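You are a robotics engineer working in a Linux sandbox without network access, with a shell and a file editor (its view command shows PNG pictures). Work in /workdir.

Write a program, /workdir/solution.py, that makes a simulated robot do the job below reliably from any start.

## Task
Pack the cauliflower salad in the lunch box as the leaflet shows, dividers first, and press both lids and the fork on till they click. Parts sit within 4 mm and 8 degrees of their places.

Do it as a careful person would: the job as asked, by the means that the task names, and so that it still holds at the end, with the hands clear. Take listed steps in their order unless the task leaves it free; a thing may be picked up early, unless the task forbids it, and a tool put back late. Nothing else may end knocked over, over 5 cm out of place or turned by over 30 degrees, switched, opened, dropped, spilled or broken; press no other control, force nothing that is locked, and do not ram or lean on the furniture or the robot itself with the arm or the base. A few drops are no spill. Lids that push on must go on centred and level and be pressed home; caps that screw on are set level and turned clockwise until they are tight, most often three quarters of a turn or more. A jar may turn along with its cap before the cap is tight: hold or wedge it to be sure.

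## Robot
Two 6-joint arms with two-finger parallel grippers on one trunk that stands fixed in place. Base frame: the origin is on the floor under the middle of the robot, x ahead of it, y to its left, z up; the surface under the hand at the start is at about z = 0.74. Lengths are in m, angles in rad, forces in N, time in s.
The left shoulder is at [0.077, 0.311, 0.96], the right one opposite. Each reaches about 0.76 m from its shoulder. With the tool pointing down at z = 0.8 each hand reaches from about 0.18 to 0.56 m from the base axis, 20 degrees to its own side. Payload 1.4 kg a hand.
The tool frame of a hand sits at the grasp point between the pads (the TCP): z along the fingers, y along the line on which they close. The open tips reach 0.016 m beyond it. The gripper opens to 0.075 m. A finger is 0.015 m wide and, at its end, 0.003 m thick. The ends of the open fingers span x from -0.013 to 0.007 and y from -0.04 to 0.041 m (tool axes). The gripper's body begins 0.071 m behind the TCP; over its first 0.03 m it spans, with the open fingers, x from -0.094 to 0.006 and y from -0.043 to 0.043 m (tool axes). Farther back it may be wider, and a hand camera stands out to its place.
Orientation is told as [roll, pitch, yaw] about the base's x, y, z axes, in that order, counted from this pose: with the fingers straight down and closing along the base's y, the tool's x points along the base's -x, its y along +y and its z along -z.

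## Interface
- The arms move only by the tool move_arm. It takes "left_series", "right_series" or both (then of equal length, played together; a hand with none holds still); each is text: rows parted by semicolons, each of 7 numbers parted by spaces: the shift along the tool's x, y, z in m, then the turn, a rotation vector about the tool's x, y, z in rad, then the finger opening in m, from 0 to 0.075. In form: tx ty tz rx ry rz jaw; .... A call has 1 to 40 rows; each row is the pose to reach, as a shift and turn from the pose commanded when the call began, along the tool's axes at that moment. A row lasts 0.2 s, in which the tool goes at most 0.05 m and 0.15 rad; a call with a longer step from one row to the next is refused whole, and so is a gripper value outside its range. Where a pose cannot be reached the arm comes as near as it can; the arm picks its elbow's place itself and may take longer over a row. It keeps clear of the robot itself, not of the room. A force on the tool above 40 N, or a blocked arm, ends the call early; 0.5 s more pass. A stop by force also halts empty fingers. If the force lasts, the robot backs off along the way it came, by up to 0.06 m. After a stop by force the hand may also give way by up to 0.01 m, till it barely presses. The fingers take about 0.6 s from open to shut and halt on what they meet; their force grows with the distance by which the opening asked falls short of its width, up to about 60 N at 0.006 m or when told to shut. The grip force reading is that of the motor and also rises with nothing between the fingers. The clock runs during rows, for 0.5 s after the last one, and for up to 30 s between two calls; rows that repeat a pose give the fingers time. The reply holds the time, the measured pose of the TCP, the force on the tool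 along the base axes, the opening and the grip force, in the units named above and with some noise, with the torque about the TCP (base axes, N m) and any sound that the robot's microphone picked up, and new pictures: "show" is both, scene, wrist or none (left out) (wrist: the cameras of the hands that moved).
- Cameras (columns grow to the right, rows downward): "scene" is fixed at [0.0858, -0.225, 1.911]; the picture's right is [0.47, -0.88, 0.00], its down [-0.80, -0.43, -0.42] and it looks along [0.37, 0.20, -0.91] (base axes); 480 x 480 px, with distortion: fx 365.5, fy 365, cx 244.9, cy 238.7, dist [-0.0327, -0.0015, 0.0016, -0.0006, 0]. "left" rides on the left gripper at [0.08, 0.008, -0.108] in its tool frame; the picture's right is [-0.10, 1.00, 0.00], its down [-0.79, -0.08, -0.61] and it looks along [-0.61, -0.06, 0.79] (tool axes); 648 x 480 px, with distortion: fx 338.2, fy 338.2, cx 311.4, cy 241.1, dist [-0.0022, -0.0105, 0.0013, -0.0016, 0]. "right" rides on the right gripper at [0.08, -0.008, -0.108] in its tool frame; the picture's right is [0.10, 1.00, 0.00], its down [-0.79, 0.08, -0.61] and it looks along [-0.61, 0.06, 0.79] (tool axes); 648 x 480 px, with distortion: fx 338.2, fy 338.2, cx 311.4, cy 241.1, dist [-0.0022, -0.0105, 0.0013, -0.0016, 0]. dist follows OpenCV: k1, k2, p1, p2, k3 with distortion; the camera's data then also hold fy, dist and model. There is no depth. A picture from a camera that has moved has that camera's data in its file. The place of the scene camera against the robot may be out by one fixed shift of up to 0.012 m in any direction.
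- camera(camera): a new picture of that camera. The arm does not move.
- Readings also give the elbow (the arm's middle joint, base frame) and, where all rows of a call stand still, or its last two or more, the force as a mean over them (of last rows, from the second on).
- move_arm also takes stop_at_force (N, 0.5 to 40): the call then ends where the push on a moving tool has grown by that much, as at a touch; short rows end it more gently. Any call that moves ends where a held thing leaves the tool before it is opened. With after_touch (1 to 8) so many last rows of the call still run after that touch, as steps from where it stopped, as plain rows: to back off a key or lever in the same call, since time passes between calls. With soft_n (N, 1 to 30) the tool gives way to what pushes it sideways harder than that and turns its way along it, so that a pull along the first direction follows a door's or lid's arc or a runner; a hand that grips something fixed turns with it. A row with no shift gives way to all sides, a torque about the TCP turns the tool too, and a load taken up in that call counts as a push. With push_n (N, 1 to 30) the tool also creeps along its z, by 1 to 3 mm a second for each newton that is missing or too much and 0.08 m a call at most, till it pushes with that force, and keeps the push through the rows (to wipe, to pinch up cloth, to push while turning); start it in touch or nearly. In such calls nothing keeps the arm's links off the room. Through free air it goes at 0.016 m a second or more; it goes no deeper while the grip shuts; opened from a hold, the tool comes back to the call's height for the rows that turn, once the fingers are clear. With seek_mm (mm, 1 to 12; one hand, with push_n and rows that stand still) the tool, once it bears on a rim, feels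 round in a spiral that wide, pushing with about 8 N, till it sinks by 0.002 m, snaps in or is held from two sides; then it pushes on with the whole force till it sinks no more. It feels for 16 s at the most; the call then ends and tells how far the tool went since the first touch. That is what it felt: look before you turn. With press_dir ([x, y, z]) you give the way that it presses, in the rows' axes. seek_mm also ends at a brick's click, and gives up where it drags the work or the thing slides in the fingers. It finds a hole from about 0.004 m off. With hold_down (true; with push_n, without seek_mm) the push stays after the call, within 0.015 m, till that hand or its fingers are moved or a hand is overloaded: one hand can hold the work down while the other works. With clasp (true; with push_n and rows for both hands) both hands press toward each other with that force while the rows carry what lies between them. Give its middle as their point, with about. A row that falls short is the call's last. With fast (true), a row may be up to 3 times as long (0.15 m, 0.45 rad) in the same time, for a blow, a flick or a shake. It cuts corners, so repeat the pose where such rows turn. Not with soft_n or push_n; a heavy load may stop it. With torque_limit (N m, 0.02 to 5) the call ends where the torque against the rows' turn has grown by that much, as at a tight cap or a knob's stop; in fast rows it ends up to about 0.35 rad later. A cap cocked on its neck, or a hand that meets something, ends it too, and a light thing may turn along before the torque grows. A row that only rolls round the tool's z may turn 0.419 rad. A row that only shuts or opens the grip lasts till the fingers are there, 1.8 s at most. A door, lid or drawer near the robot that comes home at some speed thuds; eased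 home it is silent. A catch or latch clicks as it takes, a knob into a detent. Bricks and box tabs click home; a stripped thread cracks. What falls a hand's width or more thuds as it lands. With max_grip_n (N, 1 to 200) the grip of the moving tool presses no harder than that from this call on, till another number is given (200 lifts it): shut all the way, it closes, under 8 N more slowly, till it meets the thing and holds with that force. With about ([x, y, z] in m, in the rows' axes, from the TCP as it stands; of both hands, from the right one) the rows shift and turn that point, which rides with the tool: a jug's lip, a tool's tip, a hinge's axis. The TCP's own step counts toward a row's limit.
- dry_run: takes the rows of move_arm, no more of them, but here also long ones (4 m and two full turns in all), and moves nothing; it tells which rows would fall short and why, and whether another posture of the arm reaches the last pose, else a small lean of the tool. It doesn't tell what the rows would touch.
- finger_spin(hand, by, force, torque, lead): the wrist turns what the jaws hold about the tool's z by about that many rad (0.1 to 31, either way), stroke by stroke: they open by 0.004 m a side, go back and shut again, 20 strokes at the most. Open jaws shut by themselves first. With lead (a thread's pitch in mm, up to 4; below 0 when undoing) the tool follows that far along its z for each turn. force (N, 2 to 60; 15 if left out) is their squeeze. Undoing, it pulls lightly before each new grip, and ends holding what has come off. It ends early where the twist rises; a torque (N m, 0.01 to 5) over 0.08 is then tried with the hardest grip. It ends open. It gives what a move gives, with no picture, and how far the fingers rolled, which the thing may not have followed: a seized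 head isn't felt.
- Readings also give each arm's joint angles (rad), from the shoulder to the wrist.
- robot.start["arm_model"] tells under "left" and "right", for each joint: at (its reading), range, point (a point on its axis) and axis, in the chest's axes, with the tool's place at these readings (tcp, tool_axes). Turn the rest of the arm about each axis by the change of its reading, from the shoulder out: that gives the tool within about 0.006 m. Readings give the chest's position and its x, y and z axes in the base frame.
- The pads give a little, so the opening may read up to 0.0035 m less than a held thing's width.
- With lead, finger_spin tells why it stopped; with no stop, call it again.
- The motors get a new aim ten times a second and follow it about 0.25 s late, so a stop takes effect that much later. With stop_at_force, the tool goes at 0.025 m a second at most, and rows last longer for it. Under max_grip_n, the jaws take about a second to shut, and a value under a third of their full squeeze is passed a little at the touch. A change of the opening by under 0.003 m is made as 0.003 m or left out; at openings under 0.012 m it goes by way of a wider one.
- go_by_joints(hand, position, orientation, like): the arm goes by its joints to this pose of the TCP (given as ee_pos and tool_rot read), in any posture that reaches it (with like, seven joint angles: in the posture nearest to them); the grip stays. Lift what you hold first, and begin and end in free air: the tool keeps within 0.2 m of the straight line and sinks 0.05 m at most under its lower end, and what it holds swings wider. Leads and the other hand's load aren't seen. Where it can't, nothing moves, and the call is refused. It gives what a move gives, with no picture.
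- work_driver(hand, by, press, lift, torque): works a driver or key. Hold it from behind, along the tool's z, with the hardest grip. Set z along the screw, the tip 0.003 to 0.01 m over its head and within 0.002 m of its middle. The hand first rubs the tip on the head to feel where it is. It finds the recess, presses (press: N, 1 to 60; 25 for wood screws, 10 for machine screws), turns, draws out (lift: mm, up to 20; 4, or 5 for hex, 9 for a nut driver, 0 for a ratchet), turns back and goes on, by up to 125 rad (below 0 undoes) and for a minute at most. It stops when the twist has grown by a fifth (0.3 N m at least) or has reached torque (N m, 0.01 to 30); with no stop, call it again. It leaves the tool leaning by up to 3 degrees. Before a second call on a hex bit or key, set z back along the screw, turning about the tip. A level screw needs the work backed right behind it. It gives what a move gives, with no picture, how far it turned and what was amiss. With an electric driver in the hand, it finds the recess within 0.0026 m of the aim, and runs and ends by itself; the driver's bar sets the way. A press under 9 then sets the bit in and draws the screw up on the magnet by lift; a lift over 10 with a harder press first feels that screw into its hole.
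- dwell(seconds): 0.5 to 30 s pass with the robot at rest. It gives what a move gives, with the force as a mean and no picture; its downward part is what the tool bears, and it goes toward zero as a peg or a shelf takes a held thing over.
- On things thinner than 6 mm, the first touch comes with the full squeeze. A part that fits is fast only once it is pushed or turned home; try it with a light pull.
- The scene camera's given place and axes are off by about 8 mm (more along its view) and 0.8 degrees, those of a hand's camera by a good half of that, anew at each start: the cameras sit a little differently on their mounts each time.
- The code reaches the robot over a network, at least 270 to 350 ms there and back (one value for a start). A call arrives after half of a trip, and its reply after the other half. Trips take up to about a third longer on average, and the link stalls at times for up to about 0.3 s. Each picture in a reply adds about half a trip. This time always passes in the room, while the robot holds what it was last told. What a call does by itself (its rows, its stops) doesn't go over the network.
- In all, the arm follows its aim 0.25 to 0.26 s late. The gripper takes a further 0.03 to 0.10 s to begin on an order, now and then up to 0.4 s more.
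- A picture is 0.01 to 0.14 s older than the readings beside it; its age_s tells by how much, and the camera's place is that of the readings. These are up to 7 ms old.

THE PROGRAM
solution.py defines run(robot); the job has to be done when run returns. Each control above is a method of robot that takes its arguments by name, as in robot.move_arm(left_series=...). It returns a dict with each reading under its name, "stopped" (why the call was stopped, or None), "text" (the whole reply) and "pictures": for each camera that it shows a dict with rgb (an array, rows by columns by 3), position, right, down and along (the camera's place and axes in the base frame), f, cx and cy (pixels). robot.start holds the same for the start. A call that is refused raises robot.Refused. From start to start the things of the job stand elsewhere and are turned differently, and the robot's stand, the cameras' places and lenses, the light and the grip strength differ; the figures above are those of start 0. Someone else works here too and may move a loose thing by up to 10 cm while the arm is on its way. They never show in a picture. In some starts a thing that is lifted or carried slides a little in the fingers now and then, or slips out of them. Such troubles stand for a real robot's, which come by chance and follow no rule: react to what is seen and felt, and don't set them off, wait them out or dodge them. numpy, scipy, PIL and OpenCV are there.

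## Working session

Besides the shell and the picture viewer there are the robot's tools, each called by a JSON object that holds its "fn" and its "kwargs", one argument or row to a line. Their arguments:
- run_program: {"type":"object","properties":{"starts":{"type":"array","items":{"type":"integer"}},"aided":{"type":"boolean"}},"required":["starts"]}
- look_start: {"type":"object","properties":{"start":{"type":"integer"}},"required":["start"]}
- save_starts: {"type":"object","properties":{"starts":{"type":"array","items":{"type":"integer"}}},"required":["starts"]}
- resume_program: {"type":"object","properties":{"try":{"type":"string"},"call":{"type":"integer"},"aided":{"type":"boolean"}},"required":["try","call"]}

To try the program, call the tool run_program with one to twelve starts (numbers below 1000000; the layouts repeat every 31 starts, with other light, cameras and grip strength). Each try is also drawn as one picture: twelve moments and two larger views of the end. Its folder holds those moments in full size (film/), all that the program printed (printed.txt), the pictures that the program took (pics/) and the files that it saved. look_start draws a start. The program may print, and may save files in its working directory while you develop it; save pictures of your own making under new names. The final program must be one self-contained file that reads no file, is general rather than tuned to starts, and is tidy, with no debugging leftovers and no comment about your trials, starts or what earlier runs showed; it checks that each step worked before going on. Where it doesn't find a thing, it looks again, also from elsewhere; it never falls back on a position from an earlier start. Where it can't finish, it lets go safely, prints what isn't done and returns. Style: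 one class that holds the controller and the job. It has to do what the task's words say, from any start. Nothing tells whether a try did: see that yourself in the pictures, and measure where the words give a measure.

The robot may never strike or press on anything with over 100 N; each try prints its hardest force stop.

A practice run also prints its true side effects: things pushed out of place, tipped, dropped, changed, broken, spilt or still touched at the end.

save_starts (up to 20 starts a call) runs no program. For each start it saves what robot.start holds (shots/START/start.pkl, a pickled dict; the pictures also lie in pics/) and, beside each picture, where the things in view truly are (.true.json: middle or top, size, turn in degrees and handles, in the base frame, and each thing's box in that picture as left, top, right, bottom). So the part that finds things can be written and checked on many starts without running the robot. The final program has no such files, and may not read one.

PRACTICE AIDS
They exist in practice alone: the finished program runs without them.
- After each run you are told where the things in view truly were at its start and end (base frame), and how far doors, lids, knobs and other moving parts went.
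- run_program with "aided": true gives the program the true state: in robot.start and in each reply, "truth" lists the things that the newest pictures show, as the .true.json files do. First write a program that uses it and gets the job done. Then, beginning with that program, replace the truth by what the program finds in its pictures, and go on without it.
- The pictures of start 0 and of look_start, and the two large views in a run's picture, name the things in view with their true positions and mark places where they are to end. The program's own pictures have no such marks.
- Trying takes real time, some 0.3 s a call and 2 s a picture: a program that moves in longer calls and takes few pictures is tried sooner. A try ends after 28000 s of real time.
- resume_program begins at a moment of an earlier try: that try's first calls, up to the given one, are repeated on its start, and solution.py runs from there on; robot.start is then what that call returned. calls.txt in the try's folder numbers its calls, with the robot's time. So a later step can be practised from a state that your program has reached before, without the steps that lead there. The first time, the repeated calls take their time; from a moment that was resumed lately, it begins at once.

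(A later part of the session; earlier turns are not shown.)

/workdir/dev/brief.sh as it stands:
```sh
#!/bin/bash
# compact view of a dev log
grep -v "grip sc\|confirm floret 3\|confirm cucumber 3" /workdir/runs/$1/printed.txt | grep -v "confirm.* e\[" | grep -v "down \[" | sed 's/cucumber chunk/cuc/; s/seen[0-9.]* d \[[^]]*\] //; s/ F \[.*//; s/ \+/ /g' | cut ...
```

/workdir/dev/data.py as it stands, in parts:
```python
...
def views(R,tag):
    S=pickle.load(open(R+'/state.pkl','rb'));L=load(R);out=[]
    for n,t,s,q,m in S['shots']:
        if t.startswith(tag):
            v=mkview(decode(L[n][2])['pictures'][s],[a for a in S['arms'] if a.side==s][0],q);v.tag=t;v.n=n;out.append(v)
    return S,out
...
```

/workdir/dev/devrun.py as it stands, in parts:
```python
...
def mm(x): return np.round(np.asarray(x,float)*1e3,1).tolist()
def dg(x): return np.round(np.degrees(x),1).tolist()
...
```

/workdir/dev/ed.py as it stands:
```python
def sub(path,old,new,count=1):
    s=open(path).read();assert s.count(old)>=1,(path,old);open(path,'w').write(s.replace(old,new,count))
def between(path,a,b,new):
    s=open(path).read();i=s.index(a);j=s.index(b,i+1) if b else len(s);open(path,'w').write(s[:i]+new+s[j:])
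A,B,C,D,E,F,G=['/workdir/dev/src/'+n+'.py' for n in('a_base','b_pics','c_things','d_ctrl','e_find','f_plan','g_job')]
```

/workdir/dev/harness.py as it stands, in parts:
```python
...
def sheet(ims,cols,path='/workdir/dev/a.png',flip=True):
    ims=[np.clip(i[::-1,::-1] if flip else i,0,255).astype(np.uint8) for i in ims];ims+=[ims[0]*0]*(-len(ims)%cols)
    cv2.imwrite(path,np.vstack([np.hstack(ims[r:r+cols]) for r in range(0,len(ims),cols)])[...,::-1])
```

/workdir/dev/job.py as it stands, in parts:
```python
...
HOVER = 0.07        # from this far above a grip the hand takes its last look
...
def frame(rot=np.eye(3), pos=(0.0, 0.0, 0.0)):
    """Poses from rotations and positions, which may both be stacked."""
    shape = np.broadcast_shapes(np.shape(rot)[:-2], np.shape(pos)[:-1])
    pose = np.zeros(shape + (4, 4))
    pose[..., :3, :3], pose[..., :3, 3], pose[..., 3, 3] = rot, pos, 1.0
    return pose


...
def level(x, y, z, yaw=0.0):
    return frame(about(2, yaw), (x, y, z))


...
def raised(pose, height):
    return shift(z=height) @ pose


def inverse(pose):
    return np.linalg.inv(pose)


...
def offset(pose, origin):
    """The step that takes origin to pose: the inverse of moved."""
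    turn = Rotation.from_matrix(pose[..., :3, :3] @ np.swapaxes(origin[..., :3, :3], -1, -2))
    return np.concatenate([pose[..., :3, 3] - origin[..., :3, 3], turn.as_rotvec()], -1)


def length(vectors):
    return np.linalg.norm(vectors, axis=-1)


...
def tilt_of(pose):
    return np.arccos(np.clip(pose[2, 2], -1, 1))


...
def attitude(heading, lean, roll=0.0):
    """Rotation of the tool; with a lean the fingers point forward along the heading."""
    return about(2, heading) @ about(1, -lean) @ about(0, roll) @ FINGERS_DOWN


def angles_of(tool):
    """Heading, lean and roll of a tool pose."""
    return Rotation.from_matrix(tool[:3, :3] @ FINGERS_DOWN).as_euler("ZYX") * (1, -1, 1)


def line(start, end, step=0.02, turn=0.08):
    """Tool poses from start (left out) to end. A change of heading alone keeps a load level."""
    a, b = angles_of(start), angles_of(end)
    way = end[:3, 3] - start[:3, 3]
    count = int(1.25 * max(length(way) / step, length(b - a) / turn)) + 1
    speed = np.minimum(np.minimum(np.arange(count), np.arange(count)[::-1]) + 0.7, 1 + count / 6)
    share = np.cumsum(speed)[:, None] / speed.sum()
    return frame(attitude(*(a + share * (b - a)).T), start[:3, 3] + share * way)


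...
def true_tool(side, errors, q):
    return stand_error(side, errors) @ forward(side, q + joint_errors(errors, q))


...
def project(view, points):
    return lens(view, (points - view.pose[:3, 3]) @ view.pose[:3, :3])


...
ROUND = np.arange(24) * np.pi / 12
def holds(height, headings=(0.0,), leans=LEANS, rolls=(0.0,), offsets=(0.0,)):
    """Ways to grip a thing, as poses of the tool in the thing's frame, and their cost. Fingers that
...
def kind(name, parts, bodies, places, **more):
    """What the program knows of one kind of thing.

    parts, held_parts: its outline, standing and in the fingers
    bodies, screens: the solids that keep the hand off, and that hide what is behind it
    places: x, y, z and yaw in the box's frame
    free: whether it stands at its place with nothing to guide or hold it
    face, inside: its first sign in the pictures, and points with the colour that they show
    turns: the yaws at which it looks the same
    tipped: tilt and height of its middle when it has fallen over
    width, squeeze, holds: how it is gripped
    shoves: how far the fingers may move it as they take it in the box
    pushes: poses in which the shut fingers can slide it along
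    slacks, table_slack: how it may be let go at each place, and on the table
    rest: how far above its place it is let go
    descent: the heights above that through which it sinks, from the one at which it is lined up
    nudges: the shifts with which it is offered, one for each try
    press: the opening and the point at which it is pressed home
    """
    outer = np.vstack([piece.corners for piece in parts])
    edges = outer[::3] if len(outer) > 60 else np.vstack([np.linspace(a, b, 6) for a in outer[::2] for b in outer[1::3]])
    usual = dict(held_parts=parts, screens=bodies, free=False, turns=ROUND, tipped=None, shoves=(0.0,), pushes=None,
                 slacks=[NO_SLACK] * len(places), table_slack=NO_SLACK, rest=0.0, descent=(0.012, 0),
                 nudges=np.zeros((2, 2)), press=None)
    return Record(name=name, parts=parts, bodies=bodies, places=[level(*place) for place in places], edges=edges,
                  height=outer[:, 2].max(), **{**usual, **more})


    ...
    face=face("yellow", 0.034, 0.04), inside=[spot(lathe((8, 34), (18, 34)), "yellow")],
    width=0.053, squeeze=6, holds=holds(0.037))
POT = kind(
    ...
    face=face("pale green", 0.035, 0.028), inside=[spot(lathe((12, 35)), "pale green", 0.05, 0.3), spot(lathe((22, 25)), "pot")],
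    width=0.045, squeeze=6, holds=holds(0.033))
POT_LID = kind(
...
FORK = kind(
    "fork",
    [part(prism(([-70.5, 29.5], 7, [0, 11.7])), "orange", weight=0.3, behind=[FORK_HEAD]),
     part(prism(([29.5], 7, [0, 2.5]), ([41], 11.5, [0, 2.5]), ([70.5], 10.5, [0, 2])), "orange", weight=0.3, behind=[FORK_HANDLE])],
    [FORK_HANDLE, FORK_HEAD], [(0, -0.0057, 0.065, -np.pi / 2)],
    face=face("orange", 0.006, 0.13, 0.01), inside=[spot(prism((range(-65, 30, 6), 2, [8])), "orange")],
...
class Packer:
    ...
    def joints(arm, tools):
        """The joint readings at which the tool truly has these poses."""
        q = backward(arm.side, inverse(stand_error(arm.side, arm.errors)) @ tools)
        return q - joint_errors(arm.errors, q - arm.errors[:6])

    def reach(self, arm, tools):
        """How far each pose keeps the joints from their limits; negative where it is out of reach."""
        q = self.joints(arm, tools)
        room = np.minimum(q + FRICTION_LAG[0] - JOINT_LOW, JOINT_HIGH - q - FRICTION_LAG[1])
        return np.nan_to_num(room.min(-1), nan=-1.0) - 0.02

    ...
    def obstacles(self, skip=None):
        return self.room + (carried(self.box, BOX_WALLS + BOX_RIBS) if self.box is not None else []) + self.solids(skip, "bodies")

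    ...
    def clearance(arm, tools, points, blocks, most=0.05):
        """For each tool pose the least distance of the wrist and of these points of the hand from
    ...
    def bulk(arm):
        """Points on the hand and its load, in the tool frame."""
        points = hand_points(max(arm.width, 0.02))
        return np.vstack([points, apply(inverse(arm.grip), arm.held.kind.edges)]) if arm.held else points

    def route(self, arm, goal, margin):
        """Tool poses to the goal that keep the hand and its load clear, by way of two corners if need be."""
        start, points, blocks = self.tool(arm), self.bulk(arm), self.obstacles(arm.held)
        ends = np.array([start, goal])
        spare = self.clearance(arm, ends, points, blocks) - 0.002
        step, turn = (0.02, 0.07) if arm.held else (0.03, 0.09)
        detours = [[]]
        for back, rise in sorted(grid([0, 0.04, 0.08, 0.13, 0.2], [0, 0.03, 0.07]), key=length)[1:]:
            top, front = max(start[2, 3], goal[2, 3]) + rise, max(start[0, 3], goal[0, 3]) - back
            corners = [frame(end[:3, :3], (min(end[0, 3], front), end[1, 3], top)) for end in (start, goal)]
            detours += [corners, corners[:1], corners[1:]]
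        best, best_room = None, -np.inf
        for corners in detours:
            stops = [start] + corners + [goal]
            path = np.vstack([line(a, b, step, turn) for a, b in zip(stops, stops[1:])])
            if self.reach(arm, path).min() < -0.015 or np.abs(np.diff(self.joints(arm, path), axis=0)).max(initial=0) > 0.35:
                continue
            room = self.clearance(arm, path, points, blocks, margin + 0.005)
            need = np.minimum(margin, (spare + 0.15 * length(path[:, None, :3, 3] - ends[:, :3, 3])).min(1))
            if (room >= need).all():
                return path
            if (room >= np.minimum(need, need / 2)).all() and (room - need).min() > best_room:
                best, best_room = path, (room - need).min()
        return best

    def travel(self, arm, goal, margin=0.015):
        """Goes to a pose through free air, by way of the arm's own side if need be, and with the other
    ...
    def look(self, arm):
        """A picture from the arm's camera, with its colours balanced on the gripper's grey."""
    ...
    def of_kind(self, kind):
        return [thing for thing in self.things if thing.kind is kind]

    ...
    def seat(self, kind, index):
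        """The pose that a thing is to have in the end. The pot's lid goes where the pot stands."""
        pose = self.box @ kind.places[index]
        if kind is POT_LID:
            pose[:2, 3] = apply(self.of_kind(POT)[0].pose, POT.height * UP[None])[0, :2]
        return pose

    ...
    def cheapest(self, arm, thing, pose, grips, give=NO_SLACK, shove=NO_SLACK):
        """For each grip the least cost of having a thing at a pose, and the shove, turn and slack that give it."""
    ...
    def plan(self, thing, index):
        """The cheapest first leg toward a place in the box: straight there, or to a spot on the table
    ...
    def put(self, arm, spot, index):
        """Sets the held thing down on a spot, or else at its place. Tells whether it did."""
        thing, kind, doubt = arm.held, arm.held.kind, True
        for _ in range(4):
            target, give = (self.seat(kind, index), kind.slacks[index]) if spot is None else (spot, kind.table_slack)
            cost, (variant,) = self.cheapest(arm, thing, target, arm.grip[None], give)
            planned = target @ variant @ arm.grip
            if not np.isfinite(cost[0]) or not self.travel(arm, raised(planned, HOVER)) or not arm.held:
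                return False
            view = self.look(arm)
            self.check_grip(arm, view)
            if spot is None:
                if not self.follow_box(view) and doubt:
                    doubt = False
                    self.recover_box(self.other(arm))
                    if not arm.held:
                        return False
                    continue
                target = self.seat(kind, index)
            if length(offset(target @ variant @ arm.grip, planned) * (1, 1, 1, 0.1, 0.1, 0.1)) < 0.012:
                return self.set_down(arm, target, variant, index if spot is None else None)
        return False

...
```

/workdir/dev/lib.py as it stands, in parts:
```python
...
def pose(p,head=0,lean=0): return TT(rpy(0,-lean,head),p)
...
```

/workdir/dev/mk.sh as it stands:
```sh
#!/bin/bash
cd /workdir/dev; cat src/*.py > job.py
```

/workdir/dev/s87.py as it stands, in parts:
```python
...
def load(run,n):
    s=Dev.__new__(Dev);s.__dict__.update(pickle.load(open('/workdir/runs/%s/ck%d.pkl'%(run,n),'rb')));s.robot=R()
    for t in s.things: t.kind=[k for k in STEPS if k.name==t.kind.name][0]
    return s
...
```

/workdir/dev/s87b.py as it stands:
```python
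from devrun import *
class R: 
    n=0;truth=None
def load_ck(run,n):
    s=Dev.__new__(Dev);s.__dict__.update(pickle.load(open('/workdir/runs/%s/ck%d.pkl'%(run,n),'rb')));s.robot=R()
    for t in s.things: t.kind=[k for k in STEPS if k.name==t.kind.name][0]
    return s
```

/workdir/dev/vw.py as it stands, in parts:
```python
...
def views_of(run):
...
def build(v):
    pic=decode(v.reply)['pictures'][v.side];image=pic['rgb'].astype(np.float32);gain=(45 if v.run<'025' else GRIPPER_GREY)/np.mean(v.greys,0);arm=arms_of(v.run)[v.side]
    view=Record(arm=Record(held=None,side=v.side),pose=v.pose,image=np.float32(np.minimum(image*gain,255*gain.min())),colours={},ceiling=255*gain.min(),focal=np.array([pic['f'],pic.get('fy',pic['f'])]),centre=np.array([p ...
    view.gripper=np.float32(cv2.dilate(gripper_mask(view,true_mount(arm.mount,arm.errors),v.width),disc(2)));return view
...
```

```bash
cd /workdir/dev && ./brief.sh 038_start68 | tail -50; ./brief.sh 038_start100 | tail -30; ls ../runs/038_start68 ../runs/038_start100 | grep ck | tr '\n' ' '
```

```text
892 confirm fork 1 sc0.93 
 ! 901 move_arm ['stopped in row 6 (right hand): the held thing left the tool; the commanded pose is now the m
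903 PICK FAILED w 0.0
903 STUDY fork [0.331 0.007]
910 studied [0.9] 
910 PICK fork [0.333 0.008] left cost1.7 direct
912 confirm fork 1 sc0.93 
927 PUT FAILED
927 PUT FAILED
927 PUT FAILED
940 STUDY fork [0.328 0. ]
946 studied [0.89] 
946 PICK fork [0.328 0.002] left cost2.0 direct
948 confirm fork 1 sc0.93 
965 PUT FAILED
966 PUT FAILED
966 PUT FAILED
976 STUDY fork [0.328 0. ]
982 studied [0.9] 
982 PICK fork [ 0.328 -0.001] left cost2.0 direct
984 confirm fork 1 sc0.93 
998 PUT FAILED
1001 PUT FAILED
1001 PUT FAILED
1013 STUDY fork [0.328 0. ]
1019 studied [0.9] 
1019 PICK fork [ 0.328 -0.002] left cost2.1 direct
1021 confirm fork 1 sc0.92 
1037 PUT FAILED
1037 PUT FAILED
1037 PUT FAILED
1048 STUDY fork [0.328 0. ]
1054 studied [0.9] 
1054 PICK fork [ 0.328 -0.001] left cost2.0 direct
1056 confirm fork 1 sc0.92 
1071 PUT FAILED
1071 PUT FAILED
1071 PUT FAILED
1084 STUDY fork [0.328 0. ]
1090 studied [0.91] 
1090 PICK fork [0.326 0.003] left cost1.8 direct
1092 confirm fork 1 sc0.93 
1108 PUT FAILED
1111 PUT FAILED
1111 PUT FAILED
1124 STUDY fork [0.328 0. ]
1130 studied [0.9] 
Stopped: a fork is not in its place
Not done: fork
1131 END 2274 71
946 PUT FAILED
946 PUT FAILED
946 PUT FAILED
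946 PUT FAILED
946 PUT FAILED
946 PUT FAILED
946 PUT FAILED
954 STUDY fork [0.378 0.12 ]
960 studied [0.9] 
960 PICK fork [0.378 0.118] left cost1.0 direct
962 confirm fork 1 sc0.96 
973 PUT FAILED
973 PUT FAILED
973 PUT FAILED
973 PUT FAILED
973 PUT FAILED
982 STUDY fork [0.378 0.06 ]
989 studied [0.91] 
989 PICK fork [0.378 0.06 ] left cost1.5 direct
991 confirm fork 1 sc0.95 
1019 let go est[0.1, -1.3, 2.4] t8
1021 INSPECT 1
1028 confirm fork 3 sc0.73 est[0.1, -0.2, 1.4] t1
1028 PRESS fork
1031 confirm fork 1 sc0.72 est[0.0, -0.2, 1.5] t1
 ! 1042 move_arm ['heard: snap']
1044 pressed 16 True
1044 DONE fork
The lunch box is packed and shut, with the fork on it.
1045 END 2124 60
ck163.pkl ck192.pkl ck213.pkl ck233.pkl ck275.pkl ck308.pkl ck334.pkl ck364.pkl ck395.pkl ck421.pkl ck452.pkl ck476.pkl ck502.pkl ck533.pkl ck572.pkl ck604.pkl ck637.pkl ck681.pkl ck702.pkl ck732.pkl ck74.pkl ck758.pkl ck795.pkl ck820.pkl ck861.pkl ck868.pkl ck874.pkl ck881.pkl ck930.pkl ck960.pkl ck989.pkl ck1019.pkl ck1054.pkl ck1090.pkl ck124.pkl ck164.pkl ck200.pkl ck241.pkl ck266.pkl ck292.pkl ck326.pkl ck366.pkl ck372.pkl ck398.pkl ck426.pkl ck451.pkl ck493.pkl ck538.pkl ck562.pkl ck583.pkl ck607.pkl ck632.pkl ck697.pkl ck72.pkl ck735.pkl ck742.pkl ck749.pkl ck792.pkl ck823.pkl ck854.pkl ck889.pkl ck910.pkl ck946.pkl ck982.pkl 
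```

```bash
cd /workdir/runs && for d in */; do d=${d%/}; [ -f $d/printed.txt ] || continue; n=$(grep -c "^[0-9]* PICK [a-z]" $d/printed.txt); s=$(awk '/PICK [a-z]/{k=$3" "$4} /\*\*\* DROP/{dd=1} /held thing left/{if(!dd) printf "%s@%s; ", k, $2; dd=0}' $d/printed.txt); [ $n -gt 5 ] && echo "$d picks $n : $s"; done
```

```text
013_start40 picks 13 : 
017_start40 picks 7 : 
019_start40 picks 6 : 
024_start31 picks 16 : 
024_start32 picks 25 : floret [0.653@285; 
024_start33 picks 11 : 
024_start34 picks 11 : 
025_start33 picks 25 : lunch box@819; 
025_start34 picks 20 : 
025_start35 picks 20 : 
025_start36 picks 20 : 
026_start34 picks 7 : 
027_start37 picks 10 : 
028_start37 picks 21 : 
029_start37 picks 8 : cucumber chunk@591; cucumber chunk@730; 
030_start38 picks 6 : 
031_start38 picks 6 : 
033_start39 picks 19 : 
033_start40 picks 23 : 
033_start41 picks 30 : 
033_start42 picks 20 : 
034_start33 picks 22 : 
034_start40 picks 22 : 
034_start41 picks 19 : 
034_start42 picks 13 : 
035_start42 picks 21 : lunch box@764; 
035_start64 picks 20 : 
035_start67 picks 20 : 
035_start69 picks 21 : 
038_start100 picks 28 : 
038_start62 picks 23 : 
038_start63 picks 16 : 
038_start65 picks 27 : dressing pot@743; 
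038_start66 picks 22 : 
038_start68 picks 30 : fork [0.329@901; 
```

```bash
cd /workdir/dev && ./brief.sh 038_start65 | sed -n '/DONE dressing pot$/,$p' | head -50; sed -n '/PICK dressing pot lid/,$p' ../runs/038_start65/printed.txt | head -30 | cut -c1-220
```

```text
728 DONE dressing pot
728 PICK dressing pot lid [0.321 0.282] left cost2.5 [0.3 0.06]
 ! 743 move_arm ['stopped in row 17 (left hand): the held thing left the tool; the commanded pose is now the m
745 PUT FAILED
745 STUDY dressing pot lid [0.301 0.059]
751 admit [('dressi', 0.95)] [('dressing pot lid', 'e[-0.4, -0.6, -0.0] t0/180')]
751 studied [0.95] e[27.5, -62.0, 0.0] t0/180
751 PICK dressing pot lid [0.274 0.12 ] right cost0.3 direct
850 let go est[1.7, -3.8, 6.4] t0
852 PRESS dressing pot lid
855 confirm dressing 1 sc0.68 est[-0.5, -0.8, 2.5] t0 TRUE[0.6, -4.2, 9.0] t180
877 pressed 37 False
877 STUDY dressing pot lid [ 0.468 -0.194]
884 studied [0.36, 0.89] est[1.5, -5.4, 9.3] t1 TRUE[1.5, -5.2, 9.0] t180
884 PICK dressing pot lid [ 0.471 -0.2 ] right cost0.2 direct
886 confirm dressing 1 sc0.92 est[1.8, -5.0, 9.0] t0 TRUE[1.6, -5.2, 9.0] t180
991 PUT FAILED
1015 PUT FAILED
1029 STUDY dressing pot lid [0.299 0.06 ]
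1036 studied [0.99] e[0.1, -1.5, 0.2] t0/180
1036 PICK dressing pot lid [0.298 0.059] right cost1.0 direct
1077 PUT FAILED
1118 let go est[0.4, -2.0, 4.0] t1
1120 PRESS dressing pot lid
1124 confirm dressing 1 sc0.57 est[-2.7, 6.5, 2.1] t0 TRUE[0.7, 2.7, 9.0] t180
1124 pressed None False
1124 STUDY dressing pot lid [ 0.468 -0.187]
1131 studied [0.21, 0.89] est[0.0, 3.0, 9.3] t1 TRUE[0.8, 2.8, 9.0] t180
1131 PICK dressing pot lid [ 0.472 -0.193] right cost0.8 direct
1133 confirm dressing 1 sc0.74 est[0.1, 1.7, 9.1] t0 TRUE[-0.1, 2.4, 9.0] t180
1228 let go est[2.2, 0.6, 4.8] t0
1230 PRESS dressing pot lid
1233 confirm dressing 1 sc0.69 est[4.5, -1.0, 1.2] t0 TRUE[0.7, 3.4, 9.0] t180
1250 pressed 34 False
1250 STUDY dressing pot lid [ 0.476 -0.196]
1256 studied [0.1, 0.87] est[1.7, 4.0, 9.4] t0 TRUE[0.9, 3.5, 9.0] t180
1256 PICK dressing pot lid [ 0.475 -0.19 ] right cost0.8 direct
1258 confirm dressing 1 sc0.73 est[1.8, 2.5, 9.4] t0 TRUE[0.6, 3.3, 9.0] t180
1311 let go est[1.7, -1.3, 4.6] t0
1313 PRESS dressing pot lid
1317 confirm dressing 1 sc0.61 est[-1.5, 5.8, 1.9] t0 TRUE[1.0, 2.5, 9.0] t180
1317 pressed None False
1317 STUDY dressing pot lid [ 0.472 -0.188]
1323 studied [0.2, 0.88] est[0.9, 2.1, 9.4] t0 TRUE[1.0, 2.5, 9.0] t180
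1323 PICK dressing pot lid [ 0.475 -0.193] right cost0.9 direct
1325 confirm dressing 1 sc0.90 est[1.0, 2.3, 9.3] t0 TRUE[0.9, 2.4, 9.0] t180
1380 let go est[0.4, -1.9, 4.2] t0
1382 PRESS dressing pot lid
1386 confirm dressing 1 sc0.59 est[-2.2, 4.5, 2.3] t0 TRUE[-1.1, 0.2, 9.0] t180
1386 pressed None False
728 PICK dressing pot lid [0.321 0.282] left cost2.5 [0.3  0.06]
731   confirm dressing 1 sc1.00 seen1.00 d [-0.7, -0.6, 0.6] e[1.4, -0.4, -0.9] t0/0
740   down [1.7, -0.3, 0.1] [-0.5, 0.2, -0.5] att [15.0, 0.0, -0.0] F [1.0, -0.0, 3.0]
   ! 743 move_arm ['stopped in row 17 (left hand): the held thing left the tool; the commanded pose is now the measured one']
745   PUT FAILED
745 STUDY dressing pot lid [0.301 0.059]
751   admit [('dressi', 0.95)] [('dressing pot lid', 'e[-0.4, -0.6, -0.0] t0/180')]
751   studied [0.95] e[27.5, -62.0, 0.0] t0/180
751 PICK dressing pot lid [0.274 0.12 ] right cost0.3 direct
754   confirm dressing 1 sc1.00 seen1.00 d [-0.9, 1.8, 1.6] e[-1.3, 1.2, 1.5] t0/180
766   down [-1.2, -2.8, -6.9] [-0.3, -1.4, 0.4] att [90.0, 0.0, -0.0] F [-3.0, -8.0, 1.0]
770   grip sc0.93 seen0.70 w 51.3 d [0.2, 0.2, -0.9] [-0.0, -0.5, -0.0] e[0.3, -1.4, 1.1] t1/178
785   down [2.6, 0.5, 8.3] [-0.3, -0.8, -0.1] att [84.0, -1.0, 0.0] F [-7.0, -2.0, 6.0]
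791   grip sc0.75 seen0.70 w 51.3 d [-0.4, -0.0, -0.1] [-0.0, -0.5, 0.0] e[-0.8, -1.0, -0.6] t0/179
794   grip sc0.76 seen0.70 w 51.3 d [-0.1, 0.0, 0.1] [-0.0, -0.4, 0.0] e[-0.7, -1.0, -0.1] t0/179
796   down [2.9, 1.5, 8.3] [0.2, -0.4, 0.6] att [84.0, -2.0, 0.0] F [-8.0, -2.0, 6.0]
802   grip sc0.78 seen0.70 w 51.3 d [0.0, -0.0, -0.3] [0.0, -0.6, 0.0] e[-0.4, -1.6, 0.0] t0/179
807   grip sc0.76 seen0.70 w 51.3 d [-0.2, -0.1, 0.3] [-0.0, -0.3, 0.0] e[0.5, -0.9, 0.5] t1/179
812   grip sc0.81 seen0.70 w 51.3 d [0.0, -0.0, 0.0] [-0.0, -0.2, 0.0] e[0.5, -0.8, 0.0] t0/179
814   down [2.2, 0.7, 8.2] [-0.1, -0.9, 0.2] att [84.0, -3.0, 0.0] F [-4.0, -1.0, 5.0]
820   grip sc0.76 seen0.70 w 51.3 d [0.2, -0.0, -0.5] [-0.0, -0.6, -0.0] e[-0.9, -1.5, 0.6] t0/179
825   grip sc0.78 seen0.70 w 51.3 d [-0.1, 0.0, 0.1] [-0.0, -0.4, 0.0] e[0.3, -0.5, 0.1] t1/180
830   grip sc0.73 seen0.70 w 51.3 d [-0.1, 0.0, 0.1] [-0.0, -0.3, 0.0] e[-0.5, -1.0, 0.8] t1/179
832   down [3.1, 0.7, 7.7] [1.2, -0.6, -0.4] att [84.0, -4.0, -0.0] F [-7.0, -2.0, 6.0]
838   grip sc0.79 seen0.70 w 51.1 d [-0.0, -0.0, -0.0] [-0.0, -0.1, 0.0] e[-0.4, -0.6, -0.7] t1/179
843   grip sc0.86 seen0.70 w 51.1 d [-0.2, 0.1, 0.2] [-0.0, -0.4, -0.0] e[0.7, -0.5, 0.9] t1/179
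845   down [0.7, -0.9, 3.8] [-0.1, -0.7, 0.1] att [84.0, -4.0, 0.0] F [5.0, 3.0, 8.0]
850   grip sc0.75 seen0.70 w 51.5 d [0.1, -0.0, -4.2] [0.0, -0.9, -0.0] e[-0.7, 0.1, -1.9] t0/180
850   let go est[1.7, -3.8, 6.4] t0 F [0.0, 0.0, 7.0]
852 PRESS dressing pot lid
```

```bash
cd /workdir/dev && cat > e_.py <<'EOF'
from ed import *
sub(A,'''def line(start, end, step=0.02, turn=0.08):
    """Tool poses from start (left out) to end. A change of heading alone keeps a load level."""
    a, b = angles_of(start), angles_of(end)
    way = end[:3, 3] - start[:3, 3]
    count = int(1.25 * max(length(way) / step, length(b - a) / turn)) + 1
    speed = np.minimum(np.minimum(np.arange(count), np.arange(count)[::-1]) + 0.7, 1 + count / 6)
    share = np.cumsum(speed)[:, None] / speed.sum()
    return frame(attitude(*(a + share * (b - a)).T), start[:3, 3] + share * way)
''','''def eased(steps):
    """The shares of a way of so many full steps, from a gentle start to a gentle end."""
    count = int(1.25 * steps) + 1
    speed = np.minimum(np.minimum(np.arange(count), np.arange(count)[::-1]) + 0.7, 1 + count / 6)
    return np.cumsum(speed)[:, None] / speed.sum()


def line(start, end, step=0.02, turn=0.08):
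    """Tool poses from start (left out) to end. A change of heading alone keeps a load level."""
    a, b = angles_of(start), angles_of(end)
    way = end[:3, 3] - start[:3, 3]
    share = eased(max(length(way) / step, length(b - a) / turn))
    return frame(attitude(*(a + share * (b - a)).T), start[:3, 3] + share * way)
''')
sub(D,'''    def route(self, arm, goal, margin):''','''    def stretch(self, arm, start, end):
        """Tool poses from start to end: on a line, or by the joints where that is out of reach and nothing can spill."""
        step, turn = (0.02, 0.07) if arm.held else (0.03, 0.09)
        path, (a, b) = line(start, end, step, turn), self.joints(arm, np.array([start, end]))
        if self.reach(arm, path).min() < -0.015 and np.isfinite(b - a).all() and not (arm.held and arm.held.kind.spills):
            return true_tool(arm.side, arm.errors, a + eased(max(len(path) / 1.25, np.abs(b - a).max() / turn)) * (b - a))
        return path

    def route(self, arm, goal, margin):''')
sub(D,'''        step, turn = (0.02, 0.07) if arm.held else (0.03, 0.09)
        detours = [[]]''','''        detours = [[]]''')
sub(D,'''np.vstack([line(a, b, step, turn) for a, b in zip(stops, stops[1:])])''','''np.vstack([self.stretch(arm, a, b) for a, b in zip(stops, stops[1:])])''')
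sub(C,'''    free: whether it stands at its place with nothing to guide or hold it
''','''    free: whether it stands at its place with nothing to guide or hold it
    spills: whether it has to be kept level
''')
sub(C,'''free=False, turns=ROUND''','''free=False, spills=False, turns=ROUND''')
sub(C,'''width=0.053, squeeze=6, holds=holds(0.037))''','''width=0.053, squeeze=6, holds=holds(0.037), spills=True)''')
sub(C,'''width=0.045, squeeze=6, holds=holds(0.033))''','''width=0.045, squeeze=6, holds=holds(0.033), spills=True)''')
sub(F,'''            if not np.isfinite(cost[0]) or not self.travel(arm, raised(planned, HOVER)) or not arm.held:
                return False
            view = self.look(arm)
''','''            there = np.isfinite(cost[0]) and self.travel(arm, raised(planned, HOVER))
            if not np.isfinite(cost[0]) or not arm.held:
                return False
            if not there:
                self.shunned.append(planned)
                continue
            view = self.look(arm)
''')
EOF
python e_.py && ./mk.sh && cat > s112.py <<'EOF'
from vw import *
from s87b import *
for run,n in (('038_start100',930),('038_start100',960),('038_start68',910),('038_start68',946),('038_start68',1019)):
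    s=load_ck(run,n)
    t=s.of_kind(FORK)[0];l=s.plan(t,0);a=l.arm
    a.grip=l.hold;a.held=t;t0=t.pose.copy()
    start=raised(t.pose@l.hold,HOVER);a.q=s.joints(a,start);t.pose=start@inverse(a.grip)
    c,(v,)=s.cheapest(a,t,s.seat(FORK,0),a.grip[None],FORK.slacks[0]);goal=raised(s.seat(FORK,0)@v@a.grip,HOVER)
    print(c,dg(angles_of(start)),dg(angles_of(goal)),a.q.round(2),s.joints(a,goal).round(2))
    t1=time.time();P=s.route(a,goal,.015)
    if P is None: print('none');continue
    print(len(P),round(time.time()-t1,2),'reach',s.reach(a,P).min().round(2),'end',mm(offset(P[-1],goal)),'tilt',dg(max(tilt_of(p@inverse(a.grip)) for p in P)),'z',P[:,2,3].min().round(3),P[:,2,3].max().round(3),'clear',s.clearance(a,P,s.bulk(a),s.obstacles(t)).min().round(3))
EOF
OMP_NUM_THREADS=1 python s112.py
```

```text
[0.56] [-123.7, -14.9, 0.0] [87.7, -14.9, -8.3] [-0.87  0.77 -0.14  1.08  0.22  1.26] [-0.17  0.96 -0.74  1.22 -0.26 -1.76]
67 0.01 reach 0.25 end [-0.0, 0.0, 0.0, 0.0, 0.0, -0.0] tilt 18.3 z 0.832 0.897 clear 0.035
[0.56] [-90.4, -14.9, 0.0] [87.7, -14.9, -8.3] [-0.76  0.93 -0.44  1.32  0.16  0.78] [-0.17  0.96 -0.74  1.22 -0.26 -1.76]
57 0.01 reach 0.17 end [-0.0, 0.0, 0.0, 0.0, 0.0, -0.0] tilt 14.7 z 0.831 0.897 clear 0.043
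[0.9774] [-90.5, -7.5, 0.0] [90.0, -7.6, -0.0] [-0.96  1.09 -0.77  1.41  0.04  0.6 ] [-0.42  1.04 -0.95  1.47 -0.15 -2.02]
58 0.01 reach 0.0 end [-0.0, 0.0, 0.0, 0.0, 0.0, -0.0] tilt 5.5 z 0.832 0.897 clear 0.049
[0.9774] [-90.0, -7.5, 0.0] [90.0, -7.6, -0.0] [-0.97  1.1  -0.8   1.43  0.04  0.58] [-0.42  1.04 -0.95  1.47 -0.15 -2.02]
58 0.01 reach 0.0 end [-0.0, 0.0, 0.0, 0.0, 0.0, -0.0] tilt 5.5 z 0.831 0.897 clear 0.049
[0.9774] [-90.1, -7.5, 0.0] [90.0, -7.6, -0.0] [-0.97  1.13 -0.86  1.46  0.04  0.58] [-0.42  1.04 -0.95  1.47 -0.15 -2.02]
58 0.01 reach 0.0 end [-0.0, 0.0, 0.0, 0.0, 0.0, -0.0] tilt 5.5 z 0.832 0.897 clear 0.049
```

```bash
cd /workdir/dev && cat s88.py; cat vw.py; OMP_NUM_THREADS=1 python - <<'EOF'
from vw import *
import pickle
f=open('/workdir/runs/038_start65/views.pkl','rb');L=[]
try:
    while 1: L.append(pickle.load(f))
except EOFError: pass
print([(l[0],l[1]) for l in L if 725<l[0]<775])
EOF
```

```text
"""crops around a kind of thing: RUN kind x y n1 n2 ..."""
from vw import *
run,k=sys.argv[1],KIND[sys.argv[2]];p=np.array([float(sys.argv[3]),float(sys.argv[4]),.76]);ns=[int(a) for a in sys.argv[5:]];ims=[]
for v in views_of(run):
    if v.n not in ns: continue
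    view=build(v);S=3;im=cv2.resize(np.clip(view.image,0,255).astype(np.uint8),None,fx=S,fy=S,interpolation=cv2.INTER_CUBIC)
    own=[P for n,P,pl,h in v.things if n==k.name and length(P[:2,3]-p[:2])<.03]
    for P in own:
        for piece in k.parts: dots(im,view,outline(view,apply(P,piece.corners),.006)[0],(255,0,0),S)
    u=np.clip(project(view,p[None])[0],(75,75),(648-75,480-75))*S;u=u.astype(int)
    im=im[u[1]-225:u[1]+225,u[0]-225:u[0]+225].copy();cv2.putText(im,str(v.n),(5,20),0,.7,(255,255,0),2);ims.append(im)
sheet(ims,3)
"""Views of a dev run, rebuilt from its log."""
from devrun import *
def views_of(run):
    L=load('/workdir/runs/'+run);out=[];f=open('/workdir/runs/%s/views.pkl'%run,'rb')
    recs=[]
    while True:
        try: recs.append(pickle.load(f))
        except EOFError: break
    cams=[i for i,(a,b,r) in enumerate(L) if a=='camera' and b['camera']!='scene']
    base=recs[0][0]-cams[0]
    for n,side,pose,tool,box,things,grip,greys,width in recs:
        out.append(Record(run=run,n=n,side=side,pose=pose,tool=tool,box=box,things=things,grip=grip,greys=greys,width=width,reply=L[n-base][2]))
    return out
_ARMS={}
def arms_of(run):
    if run not in _ARMS: _ARMS[run]={a.side:a for a in pickle.load(open(sorted(glob.glob('/workdir/runs/%s/ck*.pkl'%run))[0],'rb'))['arms']}
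    return _ARMS[run]
def build(v):
    pic=decode(v.reply)['pictures'][v.side];image=pic['rgb'].astype(np.float32);gain=(45 if v.run<'025' else GRIPPER_GREY)/np.mean(v.greys,0);arm=arms_of(v.run)[v.side]
    view=Record(arm=Record(held=None,side=v.side),pose=v.pose,image=np.float32(np.minimum(image*gain,255*gain.min())),colours={},ceiling=255*gain.min(),focal=np.array([pic['f'],pic.get('fy',pic['f'])]),centre=np.array([pic['cx'],pic['cy']]),dist=np.array(pic['dist']))
    view.gripper=np.float32(cv2.dilate(gripper_mask(view,true_mount(arm.mount,arm.errors),v.width),disc(2)));return view
KIND={k.name:k for k in STEPS}
def dots(im,view,pts,col,s=1):
    for u in project(view,pts)*s+(s-1)/2: cv2.circle(im,tuple(np.rint(u*16).astype(int)),12,col,-1,cv2.LINE_AA,4)
[(728, 'right'), (731, 'left'), (747, 'left'), (749, 'left'), (751, 'left'), (754, 'right'), (770, 'right')]
```

```bash
cd /workdir/dev && cat > s113.py <<'EOF'
from vw import *
ims=[]
for v in views_of('038_start65'):
    if v.n not in (731,747,749,751,754,770): continue
    p=np.array([.321,.282,.752]) if v.n==731 else np.array([.274,.12,.752]) if v.n<760 else [P for n,P,pl,h in v.things if n=='dressing pot lid'][0][:3,3]
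    view=build(v);S=3;im=cv2.resize(np.clip(view.image,0,255).astype(np.uint8),None,fx=S,fy=S,interpolation=cv2.INTER_CUBIC)
    u=np.clip(project(view,p[None])[0],(75,75),(648-75,480-75))*S;u=u.astype(int)
    im=im[u[1]-225:u[1]+225,u[0]-225:u[0]+225].copy();cv2.putText(im,str(v.n),(5,20),0,.7,(255,255,0),2);ims.append(im)
sheet(ims,3)
EOF
OMP_NUM_THREADS=1 python s113.py
```

```text
(no output)
```

View /workdir/dev/a.png

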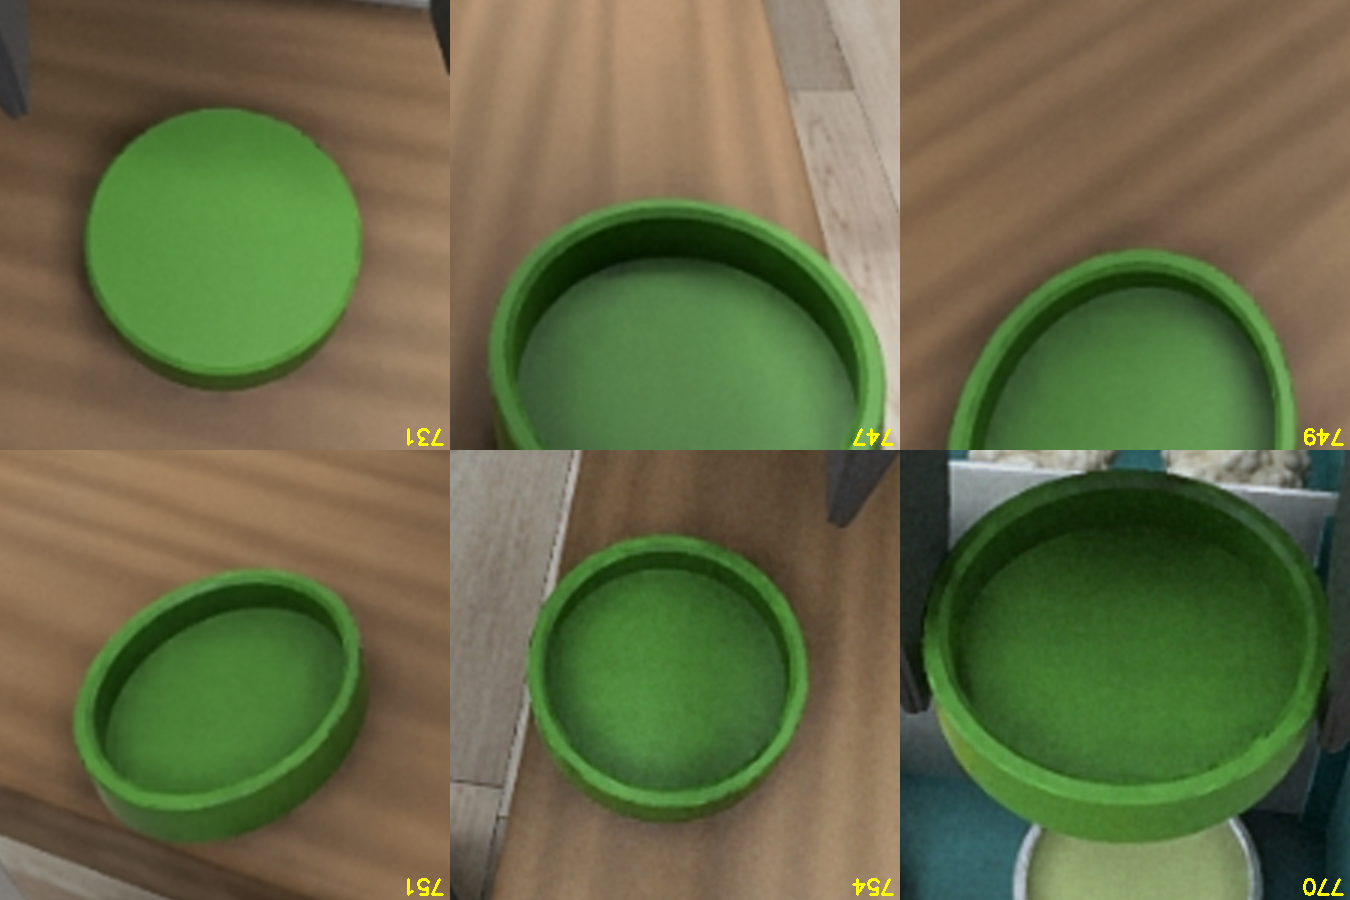

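```bash
cd /workdir && cat solution.py; diff solution.py dev/sol_job.py && echo same; df -h /workdir | tail -1; du -sh runs
```

```text
import sys; sys.path.insert(0,'/workdir/dev')
from devrun import *
def run(robot): whole(robot)
same
/dev/vda        252G  8.7G   73G  11% /
7.0G	runs
```

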